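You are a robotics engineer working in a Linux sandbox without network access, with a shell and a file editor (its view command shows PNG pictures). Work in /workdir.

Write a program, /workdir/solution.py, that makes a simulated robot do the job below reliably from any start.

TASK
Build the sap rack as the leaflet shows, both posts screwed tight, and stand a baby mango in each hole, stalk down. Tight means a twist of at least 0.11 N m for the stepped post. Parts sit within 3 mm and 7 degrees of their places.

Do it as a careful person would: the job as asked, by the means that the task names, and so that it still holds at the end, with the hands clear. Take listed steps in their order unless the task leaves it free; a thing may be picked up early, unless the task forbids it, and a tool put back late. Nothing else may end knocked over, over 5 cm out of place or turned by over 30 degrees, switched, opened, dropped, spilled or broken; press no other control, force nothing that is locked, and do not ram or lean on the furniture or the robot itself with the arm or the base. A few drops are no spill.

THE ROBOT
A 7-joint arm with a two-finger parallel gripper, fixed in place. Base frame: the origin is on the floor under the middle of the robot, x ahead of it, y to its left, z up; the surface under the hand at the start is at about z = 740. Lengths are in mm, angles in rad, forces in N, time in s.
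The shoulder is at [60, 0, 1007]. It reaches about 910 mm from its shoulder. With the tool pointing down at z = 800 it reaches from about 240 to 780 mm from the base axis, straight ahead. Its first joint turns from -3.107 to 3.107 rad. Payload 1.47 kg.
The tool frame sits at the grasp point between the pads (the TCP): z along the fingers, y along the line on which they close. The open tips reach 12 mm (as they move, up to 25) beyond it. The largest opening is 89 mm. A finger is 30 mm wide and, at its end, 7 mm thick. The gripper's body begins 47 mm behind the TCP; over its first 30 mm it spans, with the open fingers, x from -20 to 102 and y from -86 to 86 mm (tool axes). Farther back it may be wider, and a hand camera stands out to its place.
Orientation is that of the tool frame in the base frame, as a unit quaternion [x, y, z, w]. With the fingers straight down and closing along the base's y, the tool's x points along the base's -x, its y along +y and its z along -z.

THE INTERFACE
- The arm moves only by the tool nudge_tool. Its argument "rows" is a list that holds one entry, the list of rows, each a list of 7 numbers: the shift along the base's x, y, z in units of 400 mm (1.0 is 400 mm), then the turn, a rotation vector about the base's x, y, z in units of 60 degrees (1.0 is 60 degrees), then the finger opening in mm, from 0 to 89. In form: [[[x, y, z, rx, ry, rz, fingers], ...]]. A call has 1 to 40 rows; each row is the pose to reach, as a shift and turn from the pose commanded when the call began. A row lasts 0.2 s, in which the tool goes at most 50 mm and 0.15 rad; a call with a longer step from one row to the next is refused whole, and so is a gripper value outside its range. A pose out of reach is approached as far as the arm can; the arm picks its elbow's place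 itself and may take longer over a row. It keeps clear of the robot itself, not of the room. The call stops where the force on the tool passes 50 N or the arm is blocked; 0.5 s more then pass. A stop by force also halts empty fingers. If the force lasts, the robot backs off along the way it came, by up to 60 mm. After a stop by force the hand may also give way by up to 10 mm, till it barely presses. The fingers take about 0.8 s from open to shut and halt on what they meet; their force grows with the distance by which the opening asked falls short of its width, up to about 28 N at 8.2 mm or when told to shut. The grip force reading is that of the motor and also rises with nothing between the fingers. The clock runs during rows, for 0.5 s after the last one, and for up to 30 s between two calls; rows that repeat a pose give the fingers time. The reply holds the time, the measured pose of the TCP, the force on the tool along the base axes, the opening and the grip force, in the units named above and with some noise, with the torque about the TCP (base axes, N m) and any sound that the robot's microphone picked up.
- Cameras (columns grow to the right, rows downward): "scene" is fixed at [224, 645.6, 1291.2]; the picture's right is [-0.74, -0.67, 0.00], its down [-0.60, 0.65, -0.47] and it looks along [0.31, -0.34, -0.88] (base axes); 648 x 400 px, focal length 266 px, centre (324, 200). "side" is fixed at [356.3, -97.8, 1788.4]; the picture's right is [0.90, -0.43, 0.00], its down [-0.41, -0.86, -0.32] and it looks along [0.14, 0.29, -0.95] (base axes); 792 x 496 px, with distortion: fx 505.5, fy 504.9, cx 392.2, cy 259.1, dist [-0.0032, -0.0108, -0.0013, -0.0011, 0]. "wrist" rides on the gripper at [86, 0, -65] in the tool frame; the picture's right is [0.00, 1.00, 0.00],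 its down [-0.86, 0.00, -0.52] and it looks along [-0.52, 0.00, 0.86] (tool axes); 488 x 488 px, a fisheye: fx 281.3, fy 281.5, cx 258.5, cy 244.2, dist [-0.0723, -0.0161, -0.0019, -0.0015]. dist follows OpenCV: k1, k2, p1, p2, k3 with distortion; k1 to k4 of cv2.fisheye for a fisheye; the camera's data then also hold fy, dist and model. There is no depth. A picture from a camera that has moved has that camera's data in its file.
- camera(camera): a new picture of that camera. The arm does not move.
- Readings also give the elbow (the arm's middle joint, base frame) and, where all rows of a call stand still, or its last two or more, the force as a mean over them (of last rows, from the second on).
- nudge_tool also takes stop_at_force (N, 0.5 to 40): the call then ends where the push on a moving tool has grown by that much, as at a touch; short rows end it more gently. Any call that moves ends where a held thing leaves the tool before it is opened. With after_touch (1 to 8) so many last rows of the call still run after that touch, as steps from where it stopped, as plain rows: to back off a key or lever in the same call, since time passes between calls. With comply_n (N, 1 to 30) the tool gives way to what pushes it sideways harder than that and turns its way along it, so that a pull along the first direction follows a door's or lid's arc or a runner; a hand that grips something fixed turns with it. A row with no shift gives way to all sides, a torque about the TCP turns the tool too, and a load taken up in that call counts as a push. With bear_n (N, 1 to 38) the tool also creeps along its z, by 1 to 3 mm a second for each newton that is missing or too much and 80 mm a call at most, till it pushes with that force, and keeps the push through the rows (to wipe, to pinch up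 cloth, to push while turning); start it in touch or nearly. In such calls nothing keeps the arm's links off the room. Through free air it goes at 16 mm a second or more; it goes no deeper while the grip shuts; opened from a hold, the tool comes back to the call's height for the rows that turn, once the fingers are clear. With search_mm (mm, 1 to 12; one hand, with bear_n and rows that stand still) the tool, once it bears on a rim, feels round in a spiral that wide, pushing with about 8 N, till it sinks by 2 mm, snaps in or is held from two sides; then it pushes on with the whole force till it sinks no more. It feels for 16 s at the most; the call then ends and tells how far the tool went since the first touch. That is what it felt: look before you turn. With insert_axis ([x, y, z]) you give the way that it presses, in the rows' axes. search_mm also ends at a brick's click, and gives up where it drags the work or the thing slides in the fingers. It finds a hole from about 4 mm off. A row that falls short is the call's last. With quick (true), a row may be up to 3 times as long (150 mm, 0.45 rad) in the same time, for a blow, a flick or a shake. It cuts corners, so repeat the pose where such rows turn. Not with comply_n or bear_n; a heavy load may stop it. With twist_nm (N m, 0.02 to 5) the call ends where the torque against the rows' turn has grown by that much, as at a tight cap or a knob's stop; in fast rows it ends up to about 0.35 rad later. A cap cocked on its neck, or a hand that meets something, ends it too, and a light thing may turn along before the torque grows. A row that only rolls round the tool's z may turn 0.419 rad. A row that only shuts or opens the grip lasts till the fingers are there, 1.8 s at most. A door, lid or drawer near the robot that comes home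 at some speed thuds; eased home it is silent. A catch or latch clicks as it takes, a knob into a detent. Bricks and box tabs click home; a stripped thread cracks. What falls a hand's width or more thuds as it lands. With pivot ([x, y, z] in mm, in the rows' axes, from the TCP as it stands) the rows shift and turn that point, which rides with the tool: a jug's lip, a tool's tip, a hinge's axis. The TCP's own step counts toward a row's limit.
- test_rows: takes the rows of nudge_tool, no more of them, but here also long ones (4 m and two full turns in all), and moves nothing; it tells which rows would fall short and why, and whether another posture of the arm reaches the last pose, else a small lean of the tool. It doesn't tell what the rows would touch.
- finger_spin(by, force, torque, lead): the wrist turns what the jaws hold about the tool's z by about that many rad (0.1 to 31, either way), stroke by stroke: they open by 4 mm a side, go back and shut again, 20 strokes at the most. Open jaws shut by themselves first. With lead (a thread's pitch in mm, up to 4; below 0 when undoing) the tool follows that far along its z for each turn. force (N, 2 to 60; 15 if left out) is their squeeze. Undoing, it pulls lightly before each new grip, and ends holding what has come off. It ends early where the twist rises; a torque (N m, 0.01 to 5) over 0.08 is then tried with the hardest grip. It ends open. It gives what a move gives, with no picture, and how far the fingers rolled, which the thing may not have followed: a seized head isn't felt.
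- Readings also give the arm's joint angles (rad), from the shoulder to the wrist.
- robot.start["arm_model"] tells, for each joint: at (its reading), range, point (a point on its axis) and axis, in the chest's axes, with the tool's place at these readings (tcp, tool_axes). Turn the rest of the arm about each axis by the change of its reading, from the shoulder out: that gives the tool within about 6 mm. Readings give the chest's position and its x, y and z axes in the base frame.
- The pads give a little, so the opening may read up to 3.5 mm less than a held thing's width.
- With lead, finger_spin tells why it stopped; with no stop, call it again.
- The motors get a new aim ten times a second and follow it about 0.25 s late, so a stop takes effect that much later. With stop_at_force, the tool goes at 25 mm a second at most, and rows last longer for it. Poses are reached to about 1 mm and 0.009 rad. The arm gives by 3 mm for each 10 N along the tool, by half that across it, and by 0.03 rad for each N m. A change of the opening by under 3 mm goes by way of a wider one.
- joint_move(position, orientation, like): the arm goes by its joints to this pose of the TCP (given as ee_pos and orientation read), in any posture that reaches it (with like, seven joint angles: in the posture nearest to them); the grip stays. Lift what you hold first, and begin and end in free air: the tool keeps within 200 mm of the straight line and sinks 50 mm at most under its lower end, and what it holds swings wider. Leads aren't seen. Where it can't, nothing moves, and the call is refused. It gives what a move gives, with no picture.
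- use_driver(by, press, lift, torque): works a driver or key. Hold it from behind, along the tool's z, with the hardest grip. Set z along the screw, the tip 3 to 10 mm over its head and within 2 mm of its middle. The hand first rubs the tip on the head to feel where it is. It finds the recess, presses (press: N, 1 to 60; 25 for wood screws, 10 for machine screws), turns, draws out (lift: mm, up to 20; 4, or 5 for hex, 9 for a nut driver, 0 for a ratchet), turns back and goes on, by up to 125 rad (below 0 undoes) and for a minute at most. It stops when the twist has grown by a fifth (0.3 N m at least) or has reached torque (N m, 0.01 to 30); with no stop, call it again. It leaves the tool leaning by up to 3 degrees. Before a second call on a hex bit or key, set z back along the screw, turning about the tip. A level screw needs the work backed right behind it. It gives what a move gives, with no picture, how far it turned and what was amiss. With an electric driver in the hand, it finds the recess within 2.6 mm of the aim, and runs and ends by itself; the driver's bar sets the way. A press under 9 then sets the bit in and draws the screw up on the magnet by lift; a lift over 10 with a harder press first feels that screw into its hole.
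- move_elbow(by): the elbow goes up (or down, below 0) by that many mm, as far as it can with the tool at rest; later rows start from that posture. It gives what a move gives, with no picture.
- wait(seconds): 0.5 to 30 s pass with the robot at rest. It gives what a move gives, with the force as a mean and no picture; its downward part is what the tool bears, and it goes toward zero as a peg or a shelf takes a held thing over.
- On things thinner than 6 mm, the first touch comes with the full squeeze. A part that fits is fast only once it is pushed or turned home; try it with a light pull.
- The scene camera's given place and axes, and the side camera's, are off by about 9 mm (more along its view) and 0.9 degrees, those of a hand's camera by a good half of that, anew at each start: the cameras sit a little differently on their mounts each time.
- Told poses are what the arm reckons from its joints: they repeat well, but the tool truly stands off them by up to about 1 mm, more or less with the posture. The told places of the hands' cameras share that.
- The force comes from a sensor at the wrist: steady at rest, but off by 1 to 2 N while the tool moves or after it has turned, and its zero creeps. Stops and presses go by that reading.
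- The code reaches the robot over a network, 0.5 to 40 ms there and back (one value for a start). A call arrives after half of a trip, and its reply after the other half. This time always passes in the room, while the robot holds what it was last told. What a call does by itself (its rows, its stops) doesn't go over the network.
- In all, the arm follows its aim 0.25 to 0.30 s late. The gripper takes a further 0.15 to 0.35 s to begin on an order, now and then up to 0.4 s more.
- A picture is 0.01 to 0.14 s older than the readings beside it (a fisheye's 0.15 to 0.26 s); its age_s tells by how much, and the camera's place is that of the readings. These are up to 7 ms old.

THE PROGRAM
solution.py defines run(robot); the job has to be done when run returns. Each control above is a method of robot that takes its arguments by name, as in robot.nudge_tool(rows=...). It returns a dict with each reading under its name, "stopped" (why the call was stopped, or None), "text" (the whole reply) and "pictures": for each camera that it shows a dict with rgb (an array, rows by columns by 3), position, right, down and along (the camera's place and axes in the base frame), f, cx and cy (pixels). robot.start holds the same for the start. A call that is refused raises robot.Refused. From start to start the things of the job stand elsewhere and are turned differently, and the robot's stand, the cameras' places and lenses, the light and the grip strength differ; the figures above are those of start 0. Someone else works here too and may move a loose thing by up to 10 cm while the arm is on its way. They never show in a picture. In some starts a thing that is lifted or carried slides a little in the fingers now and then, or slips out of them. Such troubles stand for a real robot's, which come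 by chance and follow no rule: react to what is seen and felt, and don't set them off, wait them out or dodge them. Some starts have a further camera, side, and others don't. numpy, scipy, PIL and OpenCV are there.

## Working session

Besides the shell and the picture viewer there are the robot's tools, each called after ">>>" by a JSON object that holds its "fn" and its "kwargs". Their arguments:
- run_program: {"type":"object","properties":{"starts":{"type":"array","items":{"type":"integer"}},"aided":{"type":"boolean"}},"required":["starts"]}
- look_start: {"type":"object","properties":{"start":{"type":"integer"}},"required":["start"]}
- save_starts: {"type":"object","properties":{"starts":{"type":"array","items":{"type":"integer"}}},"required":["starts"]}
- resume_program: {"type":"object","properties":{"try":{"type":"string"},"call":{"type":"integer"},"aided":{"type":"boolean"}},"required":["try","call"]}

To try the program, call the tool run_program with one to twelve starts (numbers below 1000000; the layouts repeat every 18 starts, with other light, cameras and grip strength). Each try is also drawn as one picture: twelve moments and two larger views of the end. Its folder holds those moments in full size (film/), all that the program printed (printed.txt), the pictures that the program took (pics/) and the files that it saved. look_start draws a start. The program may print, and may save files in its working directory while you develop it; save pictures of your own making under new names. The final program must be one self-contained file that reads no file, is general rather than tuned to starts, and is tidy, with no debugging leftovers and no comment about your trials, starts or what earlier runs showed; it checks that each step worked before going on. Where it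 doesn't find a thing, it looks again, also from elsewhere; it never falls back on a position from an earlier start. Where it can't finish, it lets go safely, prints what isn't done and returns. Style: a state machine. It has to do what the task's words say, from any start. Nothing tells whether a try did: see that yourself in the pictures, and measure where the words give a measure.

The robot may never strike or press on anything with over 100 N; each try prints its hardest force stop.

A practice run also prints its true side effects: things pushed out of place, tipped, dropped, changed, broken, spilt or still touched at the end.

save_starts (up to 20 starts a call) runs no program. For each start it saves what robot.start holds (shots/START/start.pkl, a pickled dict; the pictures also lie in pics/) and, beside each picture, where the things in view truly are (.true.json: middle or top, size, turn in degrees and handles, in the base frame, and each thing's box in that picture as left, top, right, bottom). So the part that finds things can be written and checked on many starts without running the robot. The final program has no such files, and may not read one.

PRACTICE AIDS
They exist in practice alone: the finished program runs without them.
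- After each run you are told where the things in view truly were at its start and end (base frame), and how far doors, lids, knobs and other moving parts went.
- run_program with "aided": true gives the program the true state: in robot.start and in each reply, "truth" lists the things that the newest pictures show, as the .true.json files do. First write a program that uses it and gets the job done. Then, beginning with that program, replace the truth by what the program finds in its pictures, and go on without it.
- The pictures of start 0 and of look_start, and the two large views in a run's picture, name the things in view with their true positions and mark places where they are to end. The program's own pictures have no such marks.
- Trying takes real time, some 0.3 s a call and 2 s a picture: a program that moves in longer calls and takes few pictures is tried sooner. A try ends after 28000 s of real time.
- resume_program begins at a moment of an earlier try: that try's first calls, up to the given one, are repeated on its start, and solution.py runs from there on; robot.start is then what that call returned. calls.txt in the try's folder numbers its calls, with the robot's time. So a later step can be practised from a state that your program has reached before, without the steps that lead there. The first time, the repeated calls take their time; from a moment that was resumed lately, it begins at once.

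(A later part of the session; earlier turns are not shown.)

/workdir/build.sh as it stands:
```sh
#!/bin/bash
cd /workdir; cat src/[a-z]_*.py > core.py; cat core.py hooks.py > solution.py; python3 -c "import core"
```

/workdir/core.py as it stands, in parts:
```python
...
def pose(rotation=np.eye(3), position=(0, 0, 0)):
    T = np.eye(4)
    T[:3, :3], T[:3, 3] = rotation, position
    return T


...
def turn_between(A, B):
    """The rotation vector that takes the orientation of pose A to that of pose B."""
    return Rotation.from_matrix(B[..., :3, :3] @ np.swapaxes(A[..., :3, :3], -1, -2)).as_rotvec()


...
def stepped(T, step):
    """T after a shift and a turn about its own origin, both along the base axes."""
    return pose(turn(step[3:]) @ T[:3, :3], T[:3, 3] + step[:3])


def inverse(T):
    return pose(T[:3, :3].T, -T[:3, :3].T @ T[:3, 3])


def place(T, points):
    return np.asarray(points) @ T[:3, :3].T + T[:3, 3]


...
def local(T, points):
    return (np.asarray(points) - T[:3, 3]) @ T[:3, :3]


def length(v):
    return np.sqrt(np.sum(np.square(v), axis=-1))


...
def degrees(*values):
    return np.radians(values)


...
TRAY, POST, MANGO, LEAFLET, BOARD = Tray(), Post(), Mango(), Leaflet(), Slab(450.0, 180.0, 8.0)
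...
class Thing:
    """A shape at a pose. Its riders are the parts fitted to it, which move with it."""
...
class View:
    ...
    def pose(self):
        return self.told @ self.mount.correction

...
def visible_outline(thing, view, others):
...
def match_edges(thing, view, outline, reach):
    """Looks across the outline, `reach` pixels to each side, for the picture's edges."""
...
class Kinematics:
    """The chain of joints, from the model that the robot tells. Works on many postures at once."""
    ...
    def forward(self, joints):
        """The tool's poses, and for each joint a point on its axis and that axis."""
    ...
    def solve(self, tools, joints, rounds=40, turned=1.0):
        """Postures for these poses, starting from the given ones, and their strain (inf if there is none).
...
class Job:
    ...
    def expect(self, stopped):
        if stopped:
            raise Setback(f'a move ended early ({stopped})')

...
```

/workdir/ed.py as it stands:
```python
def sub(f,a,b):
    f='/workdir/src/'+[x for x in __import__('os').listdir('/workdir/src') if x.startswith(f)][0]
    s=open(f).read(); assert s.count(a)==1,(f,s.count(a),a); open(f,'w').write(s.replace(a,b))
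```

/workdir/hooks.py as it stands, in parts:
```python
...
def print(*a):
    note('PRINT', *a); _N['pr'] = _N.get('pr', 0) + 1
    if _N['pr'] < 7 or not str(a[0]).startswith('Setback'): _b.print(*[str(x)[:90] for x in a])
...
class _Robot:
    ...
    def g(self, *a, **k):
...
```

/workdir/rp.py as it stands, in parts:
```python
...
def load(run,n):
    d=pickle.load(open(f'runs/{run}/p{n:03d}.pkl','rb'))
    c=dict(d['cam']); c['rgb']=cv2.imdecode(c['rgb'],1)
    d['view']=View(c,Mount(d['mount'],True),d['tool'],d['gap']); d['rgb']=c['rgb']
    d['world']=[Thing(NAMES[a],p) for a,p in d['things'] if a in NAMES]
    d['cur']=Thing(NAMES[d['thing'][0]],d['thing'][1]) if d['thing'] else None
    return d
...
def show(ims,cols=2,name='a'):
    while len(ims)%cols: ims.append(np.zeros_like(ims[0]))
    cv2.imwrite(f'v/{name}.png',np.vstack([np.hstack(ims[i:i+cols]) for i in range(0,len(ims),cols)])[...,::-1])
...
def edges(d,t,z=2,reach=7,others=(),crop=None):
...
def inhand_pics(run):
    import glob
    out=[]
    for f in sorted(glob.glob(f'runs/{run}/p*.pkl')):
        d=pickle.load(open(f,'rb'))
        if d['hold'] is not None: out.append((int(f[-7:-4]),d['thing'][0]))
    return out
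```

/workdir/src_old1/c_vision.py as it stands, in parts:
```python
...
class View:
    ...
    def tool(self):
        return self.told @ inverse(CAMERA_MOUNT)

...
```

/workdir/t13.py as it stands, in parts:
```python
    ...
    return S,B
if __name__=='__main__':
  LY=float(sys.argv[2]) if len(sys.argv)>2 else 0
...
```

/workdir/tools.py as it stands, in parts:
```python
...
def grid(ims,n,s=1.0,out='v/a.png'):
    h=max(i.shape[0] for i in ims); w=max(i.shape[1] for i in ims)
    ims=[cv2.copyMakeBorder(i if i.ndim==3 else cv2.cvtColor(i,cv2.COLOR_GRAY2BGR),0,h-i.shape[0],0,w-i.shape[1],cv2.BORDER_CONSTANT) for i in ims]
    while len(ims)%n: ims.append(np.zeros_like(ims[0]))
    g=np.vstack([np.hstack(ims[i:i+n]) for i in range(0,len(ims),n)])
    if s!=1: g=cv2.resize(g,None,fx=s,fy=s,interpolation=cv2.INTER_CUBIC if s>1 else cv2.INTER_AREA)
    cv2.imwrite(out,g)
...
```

View /workdir/v/a.png

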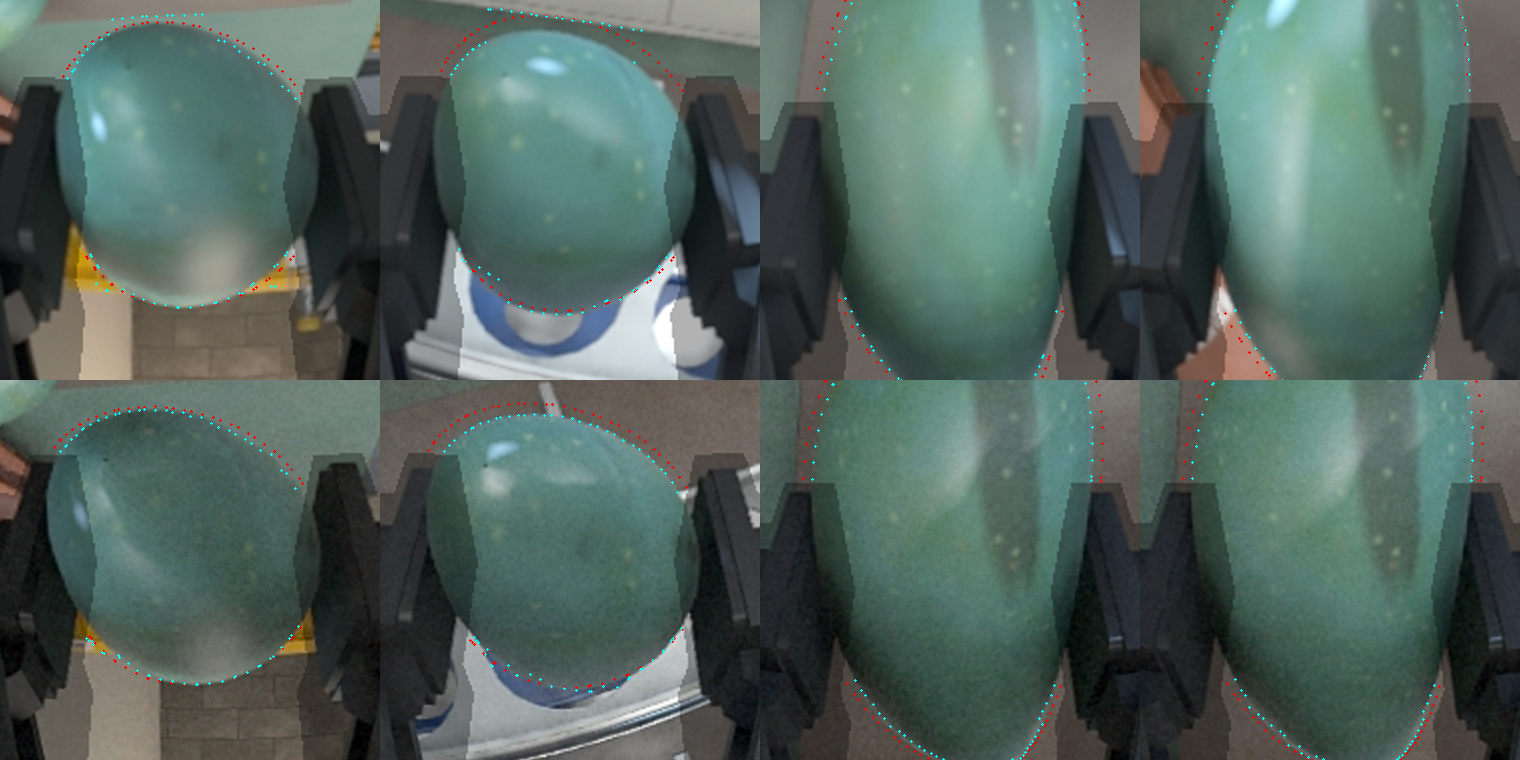

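```bash
cd /workdir && grep -h -B2 REFUSED runs/017_start[12]/log.txt | grep -v '^--' | python3 -c "
import sys,re
for l in sys.stdin: print(re.sub(r'(\.\d\d)\d+',r'\1',l.strip())[:260])"; for s in 1 2; do grep -h -B9 'met something' runs/017_start$s/log.txt | grep -v ' pic ' | cut -c1-150; done
```

```text
inhand [ 4.5 -0.3 19.3] [ -2.6 -15.6   2.1]
#255 joint_ t535 [392.6 403.3 958.2] F[-0.3 -0.1 -2.6] g50.4/8.5 dq0.15 J[ 1.2 -0.  -0.1  2.5  1.  -0.3  0.4]
#256 joint_move REFUSED it found no way there; nothing moved {'position': [527.52, 274.47, 960.00], 'orientation': [0.73, -0.57, 0.06, -0.34], 'like': [0.62, -0.04, -0.03, 2.39, 0.84, 0.10, 1.11]}
>see_in_hand  mango [407.3 411.  949.5] y11.7 e-23.0 lk0.80 | err [ 5.3  2.  -2.5] true y2 t43
inhand [ 5.9  0.7 18.5] [ -2.8 -16.7   2. ]
#259 joint_move REFUSED it found no way there; nothing moved {'position': [508.81, 207.05, 958.96], 'orientation': [-0.57, 0.76, 0.13, 0.25], 'like': [0.35, -0.12, -0.03, 2.34, 0.75, 0.63, 1.60]}
>see_in_hand  mango [402.4 316.3 942.9] y-21.2 e-88.0 lk0.89 | err [ 4.4  2.3 -4.1] true y-130 t81
inhand [ 4.4  0.1 19.5] [  3.2 -10.    4.5]
#323 joint_move REFUSED it found no way there; nothing moved {'position': [394.91, 306.81, 956.41], 'orientation': [-0.45, 0.75, 0.20, 0.42], 'like': [0.80, -0.31, -0.02, 2.59, 2.16, 0.19, 0.77]}
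>see_in_hand  mango [402.4 316.3 942.9] y-22.3 e-88.0 lk0.90 | err [ 4.4  2.3 -4.1] true y-130 t81
inhand [ 4.4  0.1 19.5] [  3.1 -10.    4.4]
#326 joint_move REFUSED it found no way there; nothing moved {'position': [499.91, 201.86, 963.42], 'orientation': [-0.34, 0.81, 0.14, 0.44], 'like': [0.47, -0.23, -0.01, 2.51, 2.01, 0.24, 0.88]}
== recover after #326
== put_back after #326
#327 joint_move REFUSED it found no way there; nothing moved {'position': [484.95, 442.64, 993.09], 'orientation': [0.69, 0.54, 0.37, 0.26], 'like': [0.97, 0.19, 0.01, 1.99, -1.29, 0.76, 0.58]}
PRINT Not done. Still to be put in place: baby mango, baby mango, baby mango, baby mango, baby mango
== put_back after #327
#328 joint_move REFUSED it found no way there; nothing moved {'position': [484.95, 442.64, 993.09], 'orientation': [0.69, 0.54, 0.37, 0.26], 'like': [0.97, 0.19, 0.01, 1.99, -1.29, 0.76, 0.58]}
>see_in_hand  mango [269.9 522.2 849.4] y49.2 e-5.4 lk0.98 | err [ 1.9  2.2 -6.6] true y51 t6
inhand [ 3.9 -0.3 18.7] [  1.2 -11.5   1.4]
#296 joint_move REFUSED it found no way there; nothing moved {'position': [546.16, 384.87, 919.90], 'orientation': [0.84, -0.33, 0.15, -0.37], 'like': [0.58, 0.31, 0.21, 1.97, 1.90, -0.03, -0.40]}
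inhand [ 3.9 -0.3 19.1] [  1.1 -12.4   1.4]
#299 joint_ t586 [ 399.   567.1 1010.4] F[-0.6  0.1 -1.9] g49.9/5.4 dq0.04 J[ 1.   0.3  0.3  2.   1.2 -0.4 -1.7]
#300 joint_move REFUSED it found no way there; nothing moved {'position': [381.96, 578.64, 1065.45], 'orientation': [0.30, 0.80, 0.50, 0.06], 'like': [0.87, 0.17, 0.21, 2.11, 0.11, -0.20, -1.48]}
>see_in_hand  mango [ 408.3  582.7 1003.1] y79.8 e12.8 lk0.88 | err [ 3.3  4.7 -4.9] true y90 t42
inhand [ 3.9 -1.1 18.9] [  0.6 -14.2   2.1]
#303 joint_move REFUSED it found no way there; nothing moved {'position': [587.41, 184.05, 956.23], 'orientation': [-0.35, 0.82, 0.14, 0.41], 'like': [0.28, 0.02, 0.02, 2.27, 1.61, 0.33, 1.17]}
   >see_in_hand  mango [402.6 318.2 941.8] y-30.5 e-88.1 lk0.89 | err [ 4.6  2.2 -3.2] true y-130 t81
   inhand [ 4.4  0.1 19.6] [ 3.4 -9.2  4.5]
  #316 nudge_ t625 [389.5 311.5 957.7] F[ 4.9 -4.   7.1] g50.4/8.7   
   goal [401.9 317.5 852.5] p tray [509.1 212.2 755.3] y-44.7 e0.0 lk0.81 | err [ 0.1  0.2 -0.7] true y-45 t0
== stand after #316
  #317 nudge_ t628 [388.7 311.6 901.1] F[ 0.3 -0.4 -1.3] g50.4/8.0 {'stop_at_force': 4}  
  #318 nudge_ t629 [389.4 311.2 891.9] F[-0.4  0.1 -2. ] g50.4/8.1 {'stop_at_force': 4}  
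  #319 nudge_ t632 [389.7 312.1 878.1] F[ 0.7  0.4 -1.3] g50.4/8.2 {'stop_at_force': 2.5} stopped in row 11: the force on the tool changed by as much 
PRINT Setback: the mango met something on its way into the hole.
   >see_in_hand  mango [650.5 138.2 940.7] y29.5 e-87.1 lk0.80 | err [ 3.5  1.2 -8.3] true y-120 t72
   inhand [ 7.8 -0.4 25.2] [ -2.6 -18.5   1.8]
  #339 nudge_ t647 [643.2 132.2 966.6] F[ 0.5 -0.2 -2.4] g49.3/8.8   
   goal [651.4 137.5 851.8] p tray [542.4 246.4 754.9] y-45.0 e-0.0 lk0.91 | err [-0.6  0.4 -1.1] true y-45 t0
== stand after #339
  #340 nudge_ t650 [642.6 131.6 910.8] F[-0.1  0.1 -1.1] g49.3/8.0 {'stop_at_force': 4}  
  #341 nudge_ t651 [642.8 131.8 901.1] F[ 0.2 -0.3 -1.3] g49.3/9.0 {'stop_at_force': 4}  
  #342 nudge_ t653 [643.5 132.1 892.9] F[-0.2  0.6 -1.6] g49.3/8.8 {'stop_at_force': 2.5} stopped in row 8: the force on the tool changed by as much a
PRINT Setback: the mango met something on its way into the hole.
--
   >see_in_hand  mango [436.6 356.  939.3] y126.0 e-88.1 lk0.96 | err [-0.4  1.  -9.7] true y28 t66
   inhand [10.1 -0.3 24.8] [ -2.7 -22.9   1.5]
  #350 nudge_ t663 [440.6 354.9 965.6] F[ 0.   0.4 -1.4] g49.3/9.0   
   goal [434.1 355.6 849.7] p tray [542.2 246.4 754.9] y-44.9 e-0.0 lk0.89 | err [-0.8  0.4 -1.1] true y-45 t0
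== stand after #350
  #351 nudge_ t666 [440.  355.1 910.4] F[-0.1  0.  -1.7] g49.3/9.2 {'stop_at_force': 4}  
  #352 nudge_ t667 [440.4 355.  900.9] F[-0.3 -0.3 -1.2] g49.3/8.7 {'stop_at_force': 4}  
  #353 nudge_ t670 [440.  354.9 886.4] F[-1.9  0.4 -1.6] g49.3/8.4 {'stop_at_force': 2.5} stopped in row 11: the force on the tool changed by as much 
PRINT Setback: the mango met something on its way into the hole.
--
   >see_in_hand  mango [598.2 192.9 939.1] y-68.9 e-88.7 lk0.87 | err [ 2.2 -0.1 -9.9] true y-109 t66
   inhand [ 9.5 -0.5 24.9] [ -3.2 -21.6   1.4]
  #360 nudge_ t678 [591.8 185.7 964.6] F[-0.1  0.  -2.1] g49.3/8.6   
   goal [597.9 191.6 849.3] p tray [542.4 246.4 754.9] y-44.9 e-0.0 lk0.88 | err [-0.6  0.4 -1.1] true y-45 t0
== stand after #360
  #361 nudge_ t680 [592.  187.2 910.3] F[ 0.3  0.  -1.9] g49.3/8.7 {'stop_at_force': 4}  
  #362 nudge_ t682 [591.4 186.9 899.7] F[-0.1 -0.4 -1.8] g49.3/8.4 {'stop_at_force': 4}  
  #363 nudge_ t684 [592.9 187.1 888.2] F[ 0.5  1.1 -1.2] g49.3/8.3 {'stop_at_force': 2.5} stopped in row 10: the force on the tool changed by as much 
PRINT Setback: the mango met something on its way into the hole.
```

```bash
cd /workdir && python3 -c "
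import pickle,numpy as np
s=pickle.load(open('shots/1/start.pkl','rb')); print(np.round(s['arm_model']['range'],2).tolist())"; grep -h 'joint_' runs/017_start[12]/log.txt | grep -v REFUSED | grep 'g5[0-9]\|g4[89]' | cut -c1-130 | sed 's/  */ /g; s/F\[[^]]*\]//' | head -30
```

```text
[[-3.05, 3.05], [-2.02, 2.06], [-3.05, 3.05], [-0.05, 3.16], [-3.05, 3.05], [-1.66, 3.11], [-3.05, 3.05]]
 #133 joint_ t354 [508.7 212.6 900.7]  g56.1/21.9 dq0.05 J[ 0.4 0.2 0.1 2.1 -0. 0.9 1.2] 
 #209 joint_ t463 [332.4 330.5 960.9]  g50.4/8.5 dq0.03 J[ 0.7 -0.5 0.2 2.8 0.1 0.2 1. ] 
 #210 joint_ t465 [455.1 260.7 959.9]  g50.4/8.4 dq0.06 J[ 0.2 -0.1 0.1 2.8 -0.8 -0.6 0.7] 
 #211 joint_ t466 [557.4 146.6 958.3]  g50.4/8.9 dq0.01 J[-0.4 0.5 0.2 2.2 -1.5 -1.1 0.5] 
 #214 joint_ t469 [559.4 149. 958.6]  g50.4/8.5 dq0.01 J[-0.3 0.4 0.1 2.2 -1.5 -1. 0.5] 
 #255 joint_ t535 [392.6 403.3 958.2]  g50.4/8.5 dq0.15 J[ 1.2 -0. -0.1 2.5 1. -0.3 0.4] 
 #262 joint_ t540 [442.2 346.7 958.9]  g50.4/8.7 dq0.11 J[ 1. -0.1 -0.3 2.3 0.6 0.6 0.1] 
 #263 joint_ t542 [483.1 284.4 958.1]  g50.4/8.6 dq0.02 J[ 0.7 0.3 -0.2 1.6 0.2 1.5 -0.1] 
 #264 joint_ t544 [514.1 217.8 959.3]  g50.4/8.7 dq0.01 J[ 0.5 0.8 -0. 1. -0.1 2.1 -0.3] 
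 #267 joint_ t546 [460.3 268.8 966. ]  g50.4/8.4 dq0.01 J[ 0.6 0.6 -0. 1.2 0.1 1.9 0. ] 
 #306 joint_ t611 [532.5 342.3 914.4]  g50.4/8.2 dq0.01 J[ 0.6 0.4 -0.1 1.7 0.5 1.1 1.5] 
 #307 joint_ t613 [609.8 90.8 963. ]  g50.4/8.7 dq0.01 J[-0.1 0.1 -0. 2.2 1.4 0.9 1. ] 
 #310 joint_ t616 [565.5 163.4 961. ]  g50.4/8.9 dq0.06 J[0.1 0. 0.1 2.2 0.5 0.7 0.5] 
 #311 joint_ t618 [512.6 225. 959.6]  g50.4/8.9 dq0.02 J[ 0.4 -0.1 0.1 2.3 -0.4 0.5 0. ] 
 #312 joint_ t620 [453.2 274.9 958.1]  g50.4/8.6 dq0.06 J[ 0.5 -0.2 0.1 2.5 -1.2 0.4 -0.5] 
 #313 joint_ t622 [389.8 312.2 956.3]  g50.4/8.6 dq0.05 J[ 0.7 -0.3 0.1 2.6 -2.1 0.3 -0.9] 
 #170 joint_ t402 [542.5 247. 900.2]  g56.1/27.8 dq0.02 J[ 0.5 0.3 -0. 1.9 0. 1. 1.3] 
 #173 joint_ t404 [541.6 246.3 906.2]  g56.1/27.7 dq0.03 J[ 0.5 0.3 -0. 1.9 0. 1. 1.3] 
 #250 joint_ t514 [371.4 281. 925.4]  g49.9/10.4 dq0.01 J[ 0.6 -0.4 0.2 2.8 0.3 0.1 0.6] 
 #251 joint_ t516 [589.9 185.8 952.5]  g49.9/10.4 dq0.03 J[ 0.1 0.2 0.1 2.6 -0.3 -0.8 0.1] 
 #254 joint_ t519 [539.5 237. 958.6]  g49.9/10.3 dq0.03 J[-0.1 0.4 0.1 2.4 -1.2 -1. 0.4] 
 #299 joint_ t586 [ 399. 567.1 1010.4]  g49.9/5.4 dq0.04 J[ 1. 0.3 0.3 2. 1.2 -0.4 -1.7] 
 #304 joint_ t589 [262.1 512.4 862.9]  g49.6/5.3 dq0.07 J[ 1.1 0.5 0.4 1.8 2.3 -0.6 -2. ] 
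 #332 joint_ t640 [524.4 438.5 891.6]  g49.3/8.5 dq0.01 J[ 0.7 0.6 -0.1 1.5 0.3 1. 1.8] 
 #333 joint_ t642 [641.3 129.4 963.2]  g49.3/8.5 dq0.01 J[ 0.2 0.1 -0. 2.1 1.1 0.5 1.6] 
 #336 joint_ t644 [641.3 131.4 964.3]  g49.3/8.9 dq0.00 J[ 0.2 0.1 -0. 2.1 1. 0.4 1.6] 
 #346 joint_ t659 [560.4 331.9 962.3]  g49.3/9.0 dq0.00 J[ 0.4 0.4 -0. 1.6 0.6 1.2 1. ] 
 #347 joint_ t661 [443.3 355.4 965.1]  g49.3/8.3 dq0.03 J[0.6 0.7 0.1 1. 0.2 1.9 0.3] 
 #357 joint_ t675 [592.8 187.9 964.7]  g49.3/8.8 dq0.05 J[ 0.4 0.1 -0.1 2.1 0.8 0.6 1.7] 
 #365 joint_ t688 [526.8 392.7 960.2]  g49.3/8.8 dq0.02 J[ 0.8 0.4 -0.1 1.6 0.1 1.1 1.9] 
```

```bash
cd /workdir && cat > exp12.py <<'EOF'

def run(robot):
    np.set_printoptions(precision=2, suppress=True, linewidth=200)
    import pickle
    st=dict(robot.start)
    K=Kinematics(st) if 'arm_model' in st else None
    print(K is not None)
    q0=np.array(st['joint angles']); q1=np.array([0.62, -0.04, -0.03, 2.39, 0.84, 0.10, 1.11])
    P=K.forward(np.linspace(q0,q1,7))[0]; print(P[:,2,3], length(P[:,:3,3]-np.linspace(P[0,:3,3],P[-1,:3,3],7)))
    def go(q,like=True):
        T=K.forward(q[None])[0][0]
        k=dict(position=T[:3,3].tolist(),orientation=Rotation.from_matrix(T[:3,:3]).as_quat().tolist())
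        if like: k['like']=q.tolist()
        try:
            r=robot.joint_move(**k); print('ok',q,np.array(r['joint angles']),r['time']); return True
        except robot.Refused as e: print('refused',q,e); return False
    for s in (1,0.9,0.75,0.5):
        if go(q0+s*(q1-q0)): break
    go(q1); go(q0); go(q1)
    for d in np.eye(7)[[0,4,5,6]]:
        if go(q1+0.2*d): go(q0)
    go(q1,False)
EOF
cat core.py exp12.py > solution.py
```

```text
(no output)
```

>>> {"fn": "resume_program", "kwargs": {"try": "runs/017_start1", "call": 255}}

```text
start 1: the program ran to its end; ended at 547 s after 15 calls; force stops 0; side effects: rack mango1 is still touched; picture: runs/018_start1/film.png
truly, at the start (base frame, mm): rest rail middle [428.0, 131.0, 765.0], turned -45.0 degrees; guide rail middle [601.0, 304.0, 765.0], turned -45.0 degrees; baby mango middle [353.0, 534.0, 771.0], turned -37.0 degrees; baby mango middle [233.0, 484.0, 771.0], turned 50.0 degrees; baby mango middle [201.0, 361.0, 771.0], turned 127.0 degrees; baby mango middle [824.0, 50.0, 771.0], turned 140.0 degrees; baby mango middle [686.0, -96.0, 771.0], turned -57.0 degrees; stepped post middle [322.0, 150.0, 799.0], turned -154.0 degrees; stepped post middle [576.0, -95.0, 799.0], turned -177.0 degrees; drip tray middle [509.0, 212.0, 756.0], turned -45.0 degrees; sap rack board middle [509.0, 212.0, 749.0], turned -45.0 degrees
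truly, at the end (base frame, mm): rest rail middle [509.0, 212.0, 783.0], turned -45.0 degrees; guide rail middle [509.0, 212.0, 841.0], turned -45.0 degrees; baby mango middle [353.0, 534.0, 771.0], turned -37.0 degrees; baby mango middle [539.0, 273.0, 951.0], turned -36.0 degrees; baby mango middle [560.0, 152.0, 820.0], turned 40.0 degrees; baby mango middle [824.0, 50.0, 771.0], turned 140.0 degrees; baby mango middle [686.0, -96.0, 771.0], turned -57.0 degrees; stepped post middle [361.0, 359.0, 803.0], turned -142.0 degrees; stepped post middle [656.0, 65.0, 803.0], turned -172.0 degrees; drip tray middle [509.0, 212.0, 756.0], turned -45.0 degrees; sap rack board middle [509.0, 212.0, 749.0], turned -45.0 degrees; sap rack leaflet middle [768.0, 388.0, 873.0], turned -41.0 degrees
True
[958.02 957.78 957.96 958.54 959.48 960.76 962.34] [ 0.    6.68 10.77 12.2  10.91  6.85  0.  ]
refused [ 0.62 -0.04 -0.03  2.39  0.84  0.1   1.11] it found no way there; nothing moved
refused [ 0.68 -0.04 -0.04  2.4   0.85  0.06  1.03] it found no way there; nothing moved
ok [ 0.77 -0.04 -0.05  2.42  0.87  0.    0.92] [ 0.92 -0.04 -0.2   2.42  0.85  0.    0.93] 537.0
ok [ 0.62 -0.04 -0.03  2.39  0.84  0.1   1.11] [ 0.83 -0.04 -0.24  2.39  0.81  0.1   1.13] 538.1
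refused [ 1.22 -0.04 -0.11  2.52  0.95 -0.3   0.35] it found no way there; nothing moved
ok [ 0.62 -0.04 -0.03  2.39  0.84  0.1   1.11] [ 0.83 -0.04 -0.24  2.4   0.81  0.1   1.13] 539.2
ok [ 0.82 -0.04 -0.03  2.39  0.84  0.1   1.11] [ 0.92 -0.04 -0.13  2.39  0.82  0.1   1.12] 541.0
refused [ 1.22 -0.04 -0.11  2.52  0.95 -0.3   0.35] it found no way there; nothing moved
ok [ 0.62 -0.04 -0.03  2.39  1.04  0.1   1.11] [ 0.81 -0.04 -0.22  2.39  1.01  0.1   1.14] 542.9
refused [ 1.22 -0.04 -0.11  2.52  0.95 -0.3   0.35] it found no way there; nothing moved
ok [ 0.62 -0.04 -0.03  2.39  0.84  0.3   1.11] [ 0.8  -0.04 -0.21  2.39  0.82  0.3   1.13] 544.1
refused [ 1.22 -0.04 -0.11  2.52  0.95 -0.3   0.35] it found no way there; nothing moved
ok [ 0.62 -0.04 -0.03  2.39  0.84  0.1   1.31] [ 0.78 -0.04 -0.2   2.39  0.82  0.1   1.32] 546.0
refused [ 1.22 -0.04 -0.11  2.52  0.95 -0.3   0.35] it found no way there; nothing moved
ok [ 0.62 -0.04 -0.03  2.39  0.84  0.1   1.11] [ 0.79 -0.04 -0.2   2.4   0.8   0.09  1.15] 547.1
```

```bash
cd /workdir
cat > /tmp/e.py <<'EOF'
import sys; sys.path.insert(0,'/workdir')
from ed import sub
sub('h', """            self.expect(self.arm.swing(self.kinematics.forward(joints[None])[0][0], joints))
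""", """            self.swing(joints)

    def swing(self, joints, splits=3):
        \"\"\"Goes to a posture by the joints, in halves where the robot refuses the whole.\"\"\"
        try:
            stopped = self.arm.swing(self.kinematics.forward(joints[None])[0][0], joints)
        except Setback:
            if not splits:
                raise
            self.swing((self.arm.joints + joints) / 2, splits - 1)
            self.swing(joints, splits - 1)
        else:
            self.expect(stopped)
""")
EOF
python3 /tmp/e.py; ./build.sh; cat shapefit.py | head -70; grep -n 'pic \|== grasp\|== locate\|== carry\|>grasp' runs/017_start2/log.txt | awk '/mango|==|pic/' | sed -n '/5[0-9]$/,$p' | sed 's/.*pic /p/; s/.*== //; s/ after.*//; s/.*>grasp \(......\).*/G:\1/' | tr '\n' ' '
```

```text
"""dev: joint fit of poses, mounts and shape parameters."""
from dev import *
def joint(groups, make, theta, sig, reaches=(4,3,2,2), verbose=True):
    """groups: list of (mount, fitmount, [(thing, key, views, prior, others)]); make(theta)->{key: shape with .pts()}"""
    theta=np.array(theta,float); th0=theta.copy(); n=len(theta)
    items=[(g,it) for g in range(len(groups)) for it in groups[g][2]]
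    size=n+6*len(groups)+6*len(items)
    for reach in reaches:
      for rep in range(2):
        S=make(theta); dS=[make(theta+0.01*e) for e in np.eye(n)]
        pts=lambda s: s.grid.reshape(-1,3) if hasattr(s,'grid') else s.edges[:,:3]
        D={k:np.stack([(pts(d[k])-pts(S[k]))*100 for d in dS],-1) for k in S}
        rows=[];off=[];w=[]
        for g,it in items:
            if it[1]: it[0].shape=S[it[1]]
        for j,(g,(t,key,views,prior,others)) in enumerate(items):
            for v in views:
                o=visible_outline(t,v,others)
                if len(o[0])<4: continue
                m=match_edges(t,v,o,reach); row=np.zeros((len(m.points),size))
                c=n+6*len(groups)+6*j; row[:,c:c+6]=np.hstack([m.slope,np.cross(m.points-t.at,m.slope)])
                if groups[g][1]:
                    R,eye=v.pose[:3,:3],v.pose[:3,3]; row[:,n+6*g:n+6*g+6]=-np.hstack([m.slope@R,np.cross(m.points-eye,m.slope)@R])
                if key:
                    from scipy.spatial import cKDTree
                    idx=cKDTree(pts(t.shape)).query(o[0])[1]
                    row[:,:n]=np.einsum('ni,nik->nk',m.slope@t.pose[:3,:3],D[key][idx])
                rows.append(row.astype(np.float32));off.append(m.offset);w.append(np.clip(m.strength/0.25,0,1))
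        A,b,w=np.vstack(rows),np.concatenate(off),np.concatenate(w)
        H=np.zeros((size,size)); gg=np.zeros(size)
        H[:n,:n]=np.diag(1/np.array(sig,float)**2); gg[:n]=(th0-theta)/np.array(sig,float)**2
        for g in range(len(groups)): H[n+6*g:n+6*g+6,n+6*g:n+6*g+6]=np.diag([.1]*3+[1e3]*3)
        for j,(g,(t,key,views,(st,W),others)) in enumerate(items):
            c=n+6*len(groups)+6*j; e=np.r_[st[:3,3]-t.at,turn_between(t.pose,st)]
            H[c:c+6,c:c+6]=W.T@W; gg[c:c+6]=W.T@W@e
        step=np.zeros(size)
        for sc in (.6,.3,.25):
            r=w/(1+((b-A@step)/(0.2+sc*reach))**2)**2; Ar=A*r[:,None].astype(np.float32); HH=H+A.T@Ar
            step=np.linalg.solve(HH,gg+Ar.T@b)
        theta+=step[:n]
        for g in range(len(groups)): groups[g][0].correction=groups[g][0].correction@stepped(pose(),step[n+6*g:n+6*g+6])
        for j,(g,it) in enumerate(items): c=n+6*len(groups)+6*j; it[0].pose=stepped(it[0].pose,step[c:c+6])
      if verbose: print(reach,len(b),'med',round(float(np.median(np.abs(b))),3),theta)
    print('sd',np.sqrt(np.diag(np.linalg.inv(HH))[:n]))
    return theta
carry p15 p16 p17 p18 p19 locate p20 p21 grasp p22 p23 carry p24 p25 locate p26 p27 grasp p28 p29 carry p30 p31 p32 p33 locate p34 p35 grasp p36 p37 carry p38 p39 p40 p41 p42 locate p43 p44 grasp p45 p46 carry p47 p48 p49 p50 locate p51 p52 grasp p53 p54 G: mango carry p55 p56 p57 p58 p59 locate p60 p61 grasp p62 p63 G: mango carry p64 carry p65 carry p66 locate p67 p68 grasp p69 p70 G: mango carry p71 p72 p73 carry p74 p75 carry p76 p77 locate p78 p79 grasp p80 p81 G: mango carry p82 p83 p84 p85 
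```

```bash
cd /workdir && cat > t15.py <<'EOF'
from rp import *
from scipy.spatial import cKDTree
import copy
np.set_printoptions(precision=2)
def episodes(run):
    L=[n for n,s in inhand_pics(run) if s=='baby mango']
    return [n for n in L if n-1 not in L]
def make(th):
    class M(Mango):
        HALF,FLATNESS=th[0],th[1]/10; WIDE=tuple(th[2:9]); BEND=tuple(th[9:12])+(-0.35,-0.45)
    return M()
if __name__=='__main__':
  items=[]
  for run in ('017_start1','017_start2'):
    for n in episodes(run):
        D=[load(run,k) for k in range(n-4,n+1)]
        t=Thing(MANGO,D[4]['cur'].pose); others=[o for o in D[4]['world']]
        views=[d['view'] for d in D[:4]]
        items.append((t,views,others,None))
        h=Thing(MANGO,D[4]['tool']@inverse(D[4]['hold']))
        items.append((h,[D[4]['view']],[],h.pose))
  th=np.array([54.6,9.0,0,0,-2.0,-2.1,5.8,-4.35,26.6,2.2,2.75,5.5]); th0=th.copy(); n=len(th); px=0
  for reach in (6,4,3,2,2,2):
    S=make(th); dS=np.stack([(make(th+0.01*e).grid-S.grid).reshape(-1,3)*100 for e in np.eye(n)],-1); tree=cKDTree(S.grid.reshape(-1,3))
    size=n+1+6*len(items); rows=[];off=[];w=[];tag=[]
    for j,(t,views,others,pr) in enumerate(items):
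        t.shape=S
        for k,v in enumerate(views):
            o=visible_outline(t,v,others)
            if len(o[0])<4: continue
            m=match_edges(t,v,o,reach+2*(pr is not None)); row=np.zeros((len(m.points),size)); c=n+1+6*j
            row[:,c:c+6]=np.hstack([m.slope,np.cross(m.points-t.at,m.slope)]); row[:,n]=1
            row[:,:n]=np.einsum('ni,nik->nk',m.slope@t.pose[:3,:3],dS[tree.query(o[0])[1]])
            rows.append(row);off.append(m.offset);w.append(np.clip(m.strength/0.25,0,1)); tag.append(np.full(len(m.offset),4 if pr is not None else k))
    A,b,w,tag=np.vstack(rows),np.concatenate(off),np.concatenate(w),np.concatenate(tag)
    H=np.zeros((size,size)); g=np.zeros(size); H[:n,:n]=np.eye(n)/9; g[:n]=(th0-th)/9; H[n,n]=1
    for j,(t,views,others,pr) in enumerate(items):
        c=n+1+6*j; W=np.diag([.01]*3+[1]*3) if pr is None else np.diag([40]*3+[1e5]*3)
        H[c:c+6,c:c+6]=W
        if pr is not None: g[c:c+6]=W@np.r_[pr[:3,3]-t.at,turn_between(t.pose,pr)]
    step=np.zeros(size)
    for sc in (.6,.3,.25):
        r=w/(1+((b-A@step)/(0.2+sc*reach))**2)**2; HH=H+A.T@(A*r[:,None]); step=np.linalg.solve(HH,g+A.T@(r*b))
    th+=step[:n]
    for j,it in enumerate(items): it[0].pose=stepped(it[0].pose,step[n+1+6*j:n+7+6*j])
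    print(reach,'px',round(step[n],2),th,'med',[round(float(np.median(b[(tag==k)&(w>.3)])),2) for k in range(5)],'mad',[round(float(np.median(np.abs((b-step[n])[(tag==k)&(w>.3)]))),2) for k in range(5)])
  for t,v,o,pr in items:
    if pr is not None: print(local(v[0].tool,t.at)-local(v[0].tool,pr[:3,3]),np.degrees(turn_between(pr,t.pose)@v[0].tool[:3,:3]))
  show([edges(dict(rgb=(np.clip(v[0].rgb,0,1)*255).astype(np.uint8),view=v[0]),t,z=2,reach=4,crop=(t.at,260)) for t,v,o,pr in items if pr is not None][:6],3)
EOF
python3 t15.py
```

```text
6 px 0.17 [54.59  8.71  2.08  0.06 -4.47 -1.7   6.37 -4.34 26.62  2.34  2.33  5.24] med [0.07, 0.05, 0.05, 0.14, -1.71] mad [0.35, 0.28, 0.26, 0.31, 2.07]
4 px -0.01 [54.71  8.68  1.67 -0.29 -4.14 -1.48  6.44 -4.38 26.73  2.6   2.28  5.01] med [0.17, 0.18, 0.11, 0.25, -0.82] mad [0.33, 0.3, 0.24, 0.31, 1.01]
3 px -0.14 [54.79  8.69  1.61 -0.57 -4.12 -1.25  6.56 -4.4  26.83  2.7   2.31  4.94] med [-0.01, 0.03, -0.04, 0.06, -0.94] mad [0.33, 0.29, 0.2, 0.29, 0.94]
2 px -0.24 [54.86  8.72  1.52 -0.88 -3.94 -0.99  6.54 -4.41 26.93  2.6   2.43  5.07] med [-0.12, -0.09, -0.16, -0.08, -0.94] mad [0.31, 0.26, 0.18, 0.25, 0.89]
2 px -0.28 [54.9   8.75  1.59 -0.74 -3.93 -1.09  6.51 -4.39 26.98  2.51  2.49  5.18] med [-0.22, -0.19, -0.26, -0.21, -1.17] mad [0.3, 0.24, 0.19, 0.23, 1.0]
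2 px -0.32 [54.93  8.77  1.71 -0.66 -4.01 -1.17  6.53 -4.35 27.01  2.45  2.54  5.26] med [-0.26, -0.24, -0.31, -0.27, -1.28] mad [0.3, 0.25, 0.19, 0.22, 1.08]
[-0.07  0.05 -0.05] [0.02 0.06 0.02]
[0.04 0.05 0.2 ] [ 0.05  0.1  -0.03]
[-0.05 -0.09  0.03] [ 0.03 -0.   -0.04]
[-0.07 -0.02 -0.09] [ 0.01  0.03 -0.  ]
[-0.02 -0.05  0.08] [-0.01  0.06  0.04]
[ 0.11 -0.02  0.06] [ 0.01  0.03 -0.01]
[ 0.25 -0.02  0.15] [ 0.02  0.07 -0.02]
```

View /workdir/v/a.png

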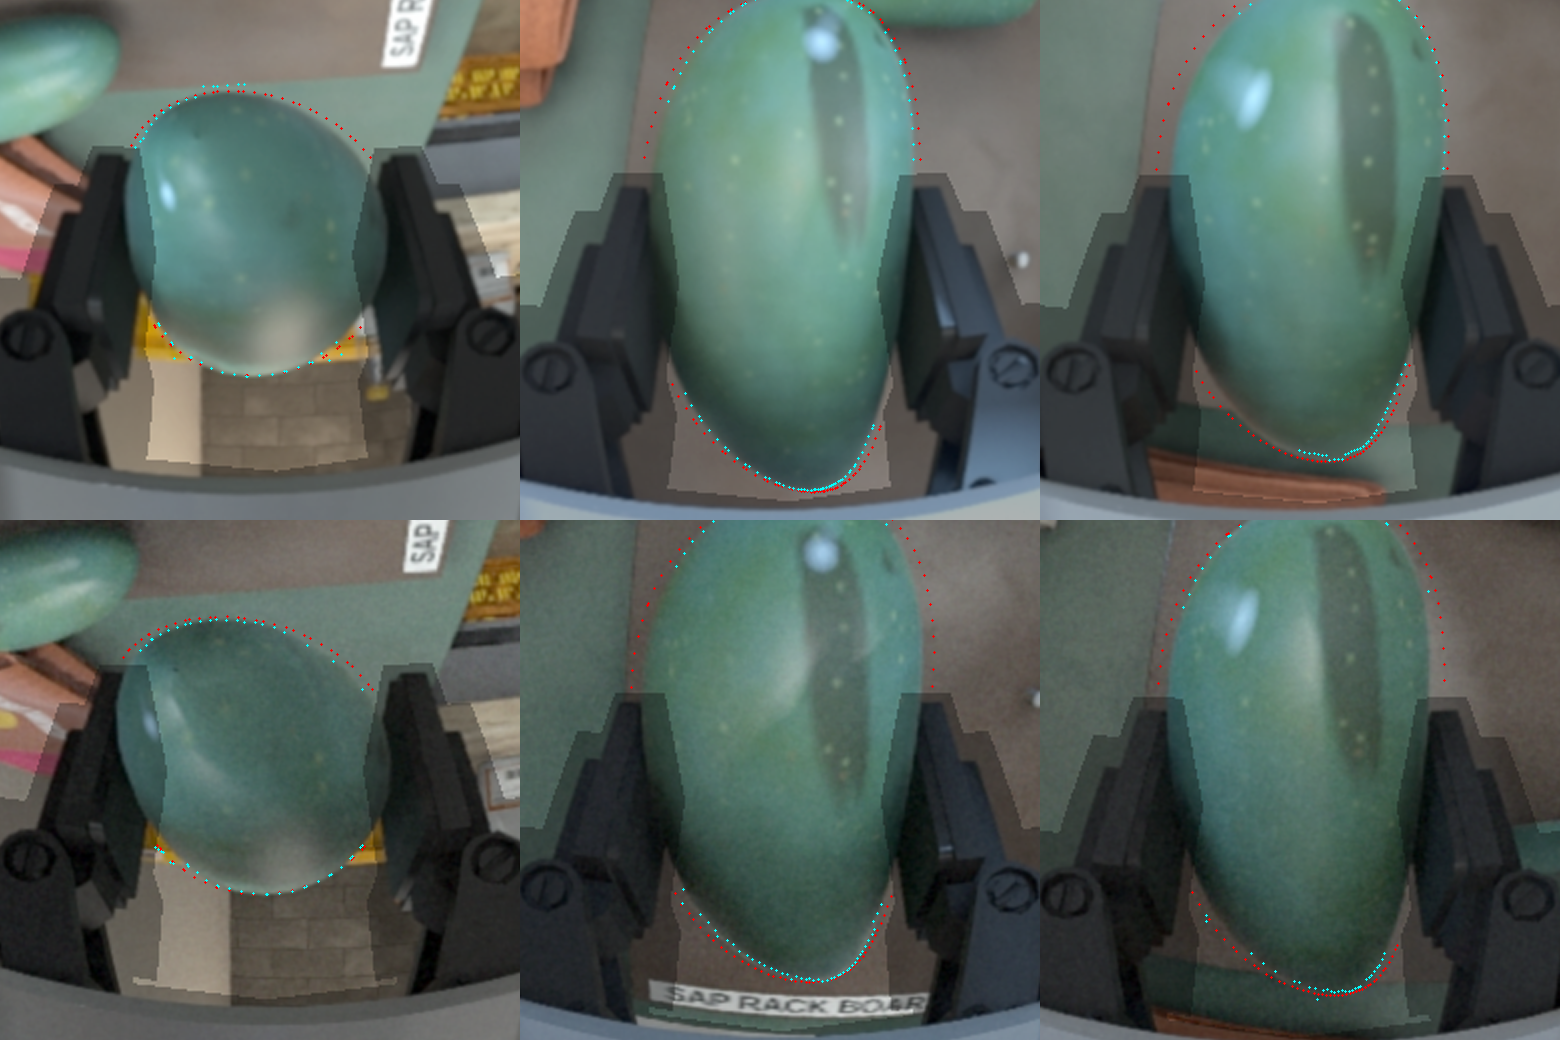

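```bash
cd /workdir && cat > t16.py <<'EOF'
from rp import *
from t15 import episodes
np.set_printoptions(precision=3)
class Sq(Mango):
    def __init__(s,k):
        s.k=np.array(k); super().__init__()
    def surface(s,t,a): return super().surface(t,a)*s.k
ims=[]
for run in ('017_start1','017_start2'):
    for n in episodes(run):
        d=load(run,n); v=d['view']; pr=d['tool']@inverse(d['hold']); t=Thing(MANGO,pr); k=np.ones(3)
        for reach in (10,8,6,4,3,3):
            t.shape=Sq(k); o=visible_outline(t,v,()); m=match_edges(t,v,o,reach)
            A=np.hstack([m.slope,np.cross(m.points-t.at,m.slope),(m.slope@t.pose[:3,:3])*o[0]]); b=m.offset; w=np.clip(m.strength/.25,0,1)
            H=np.diag([10]*3+[3e4]*3+[300]*3); g=H@np.r_[pr[:3,3]-t.at,turn_between(t.pose,pr),1-k]; st=np.zeros(9)
            for sc in (.6,.3,.25):
                r=w/(1+((b-A@st)/(0.2+sc*reach))**2)**2; st=np.linalg.solve(H+A.T@(A*r[:,None]),g+A.T@(r*b))
            t.pose=stepped(t.pose,st[:6]); k+=st[6:]
        print(n,d['gap'],k,(local(v.tool,t.at)-local(v.tool,pr[:3,3])).round(1),np.degrees(turn_between(pr,t.pose)@v.tool[:3,:3]).round(1),'mad',np.median(np.abs(b[w>.3])).round(2),(w>.3).mean().round(2))
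        ims.append(edges(d,t,z=2,reach=4,crop=(place(t.pose,(0,0,-10)),270)))
show(ims[1:3]+ims[4:6],4)
EOF
python3 t16.py
```

```text
47 50.4 [0.924 0.999 1.027] [ 0.1 -0.2  0.1] [ 0.2 -0.1  0.4] mad 0.33 0.81
56 50.4 [0.941 1.001 0.998] [0.3 0.2 0.3] [-0.3  0.2  0.3] mad 0.19 0.97
67 50.4 [0.938 0.93  0.994] [0.4 0.9 0.4] [-0.2  0.3  0.4] mad 0.19 1.0
55 49.9 [0.971 0.995 0.975] [-0.1 -0.1 -0. ] [-0.  0.  0.] mad 0.75 0.94
64 49.6 [0.927 0.933 1.   ] [0.1 0.3 0.2] [ 0.2 -0.  -0.6] mad 0.29 1.0
71 49.3 [0.918 0.957 0.998] [ 0.3 -0.2  0.4] [ 0.3  0.2 -0.4] mad 0.31 0.97
82 50.5 [0.94  0.966 1.005] [ 0.2 -0.1  0.3] [ 0.   0.2 -0. ] mad 0.28 1.0
```

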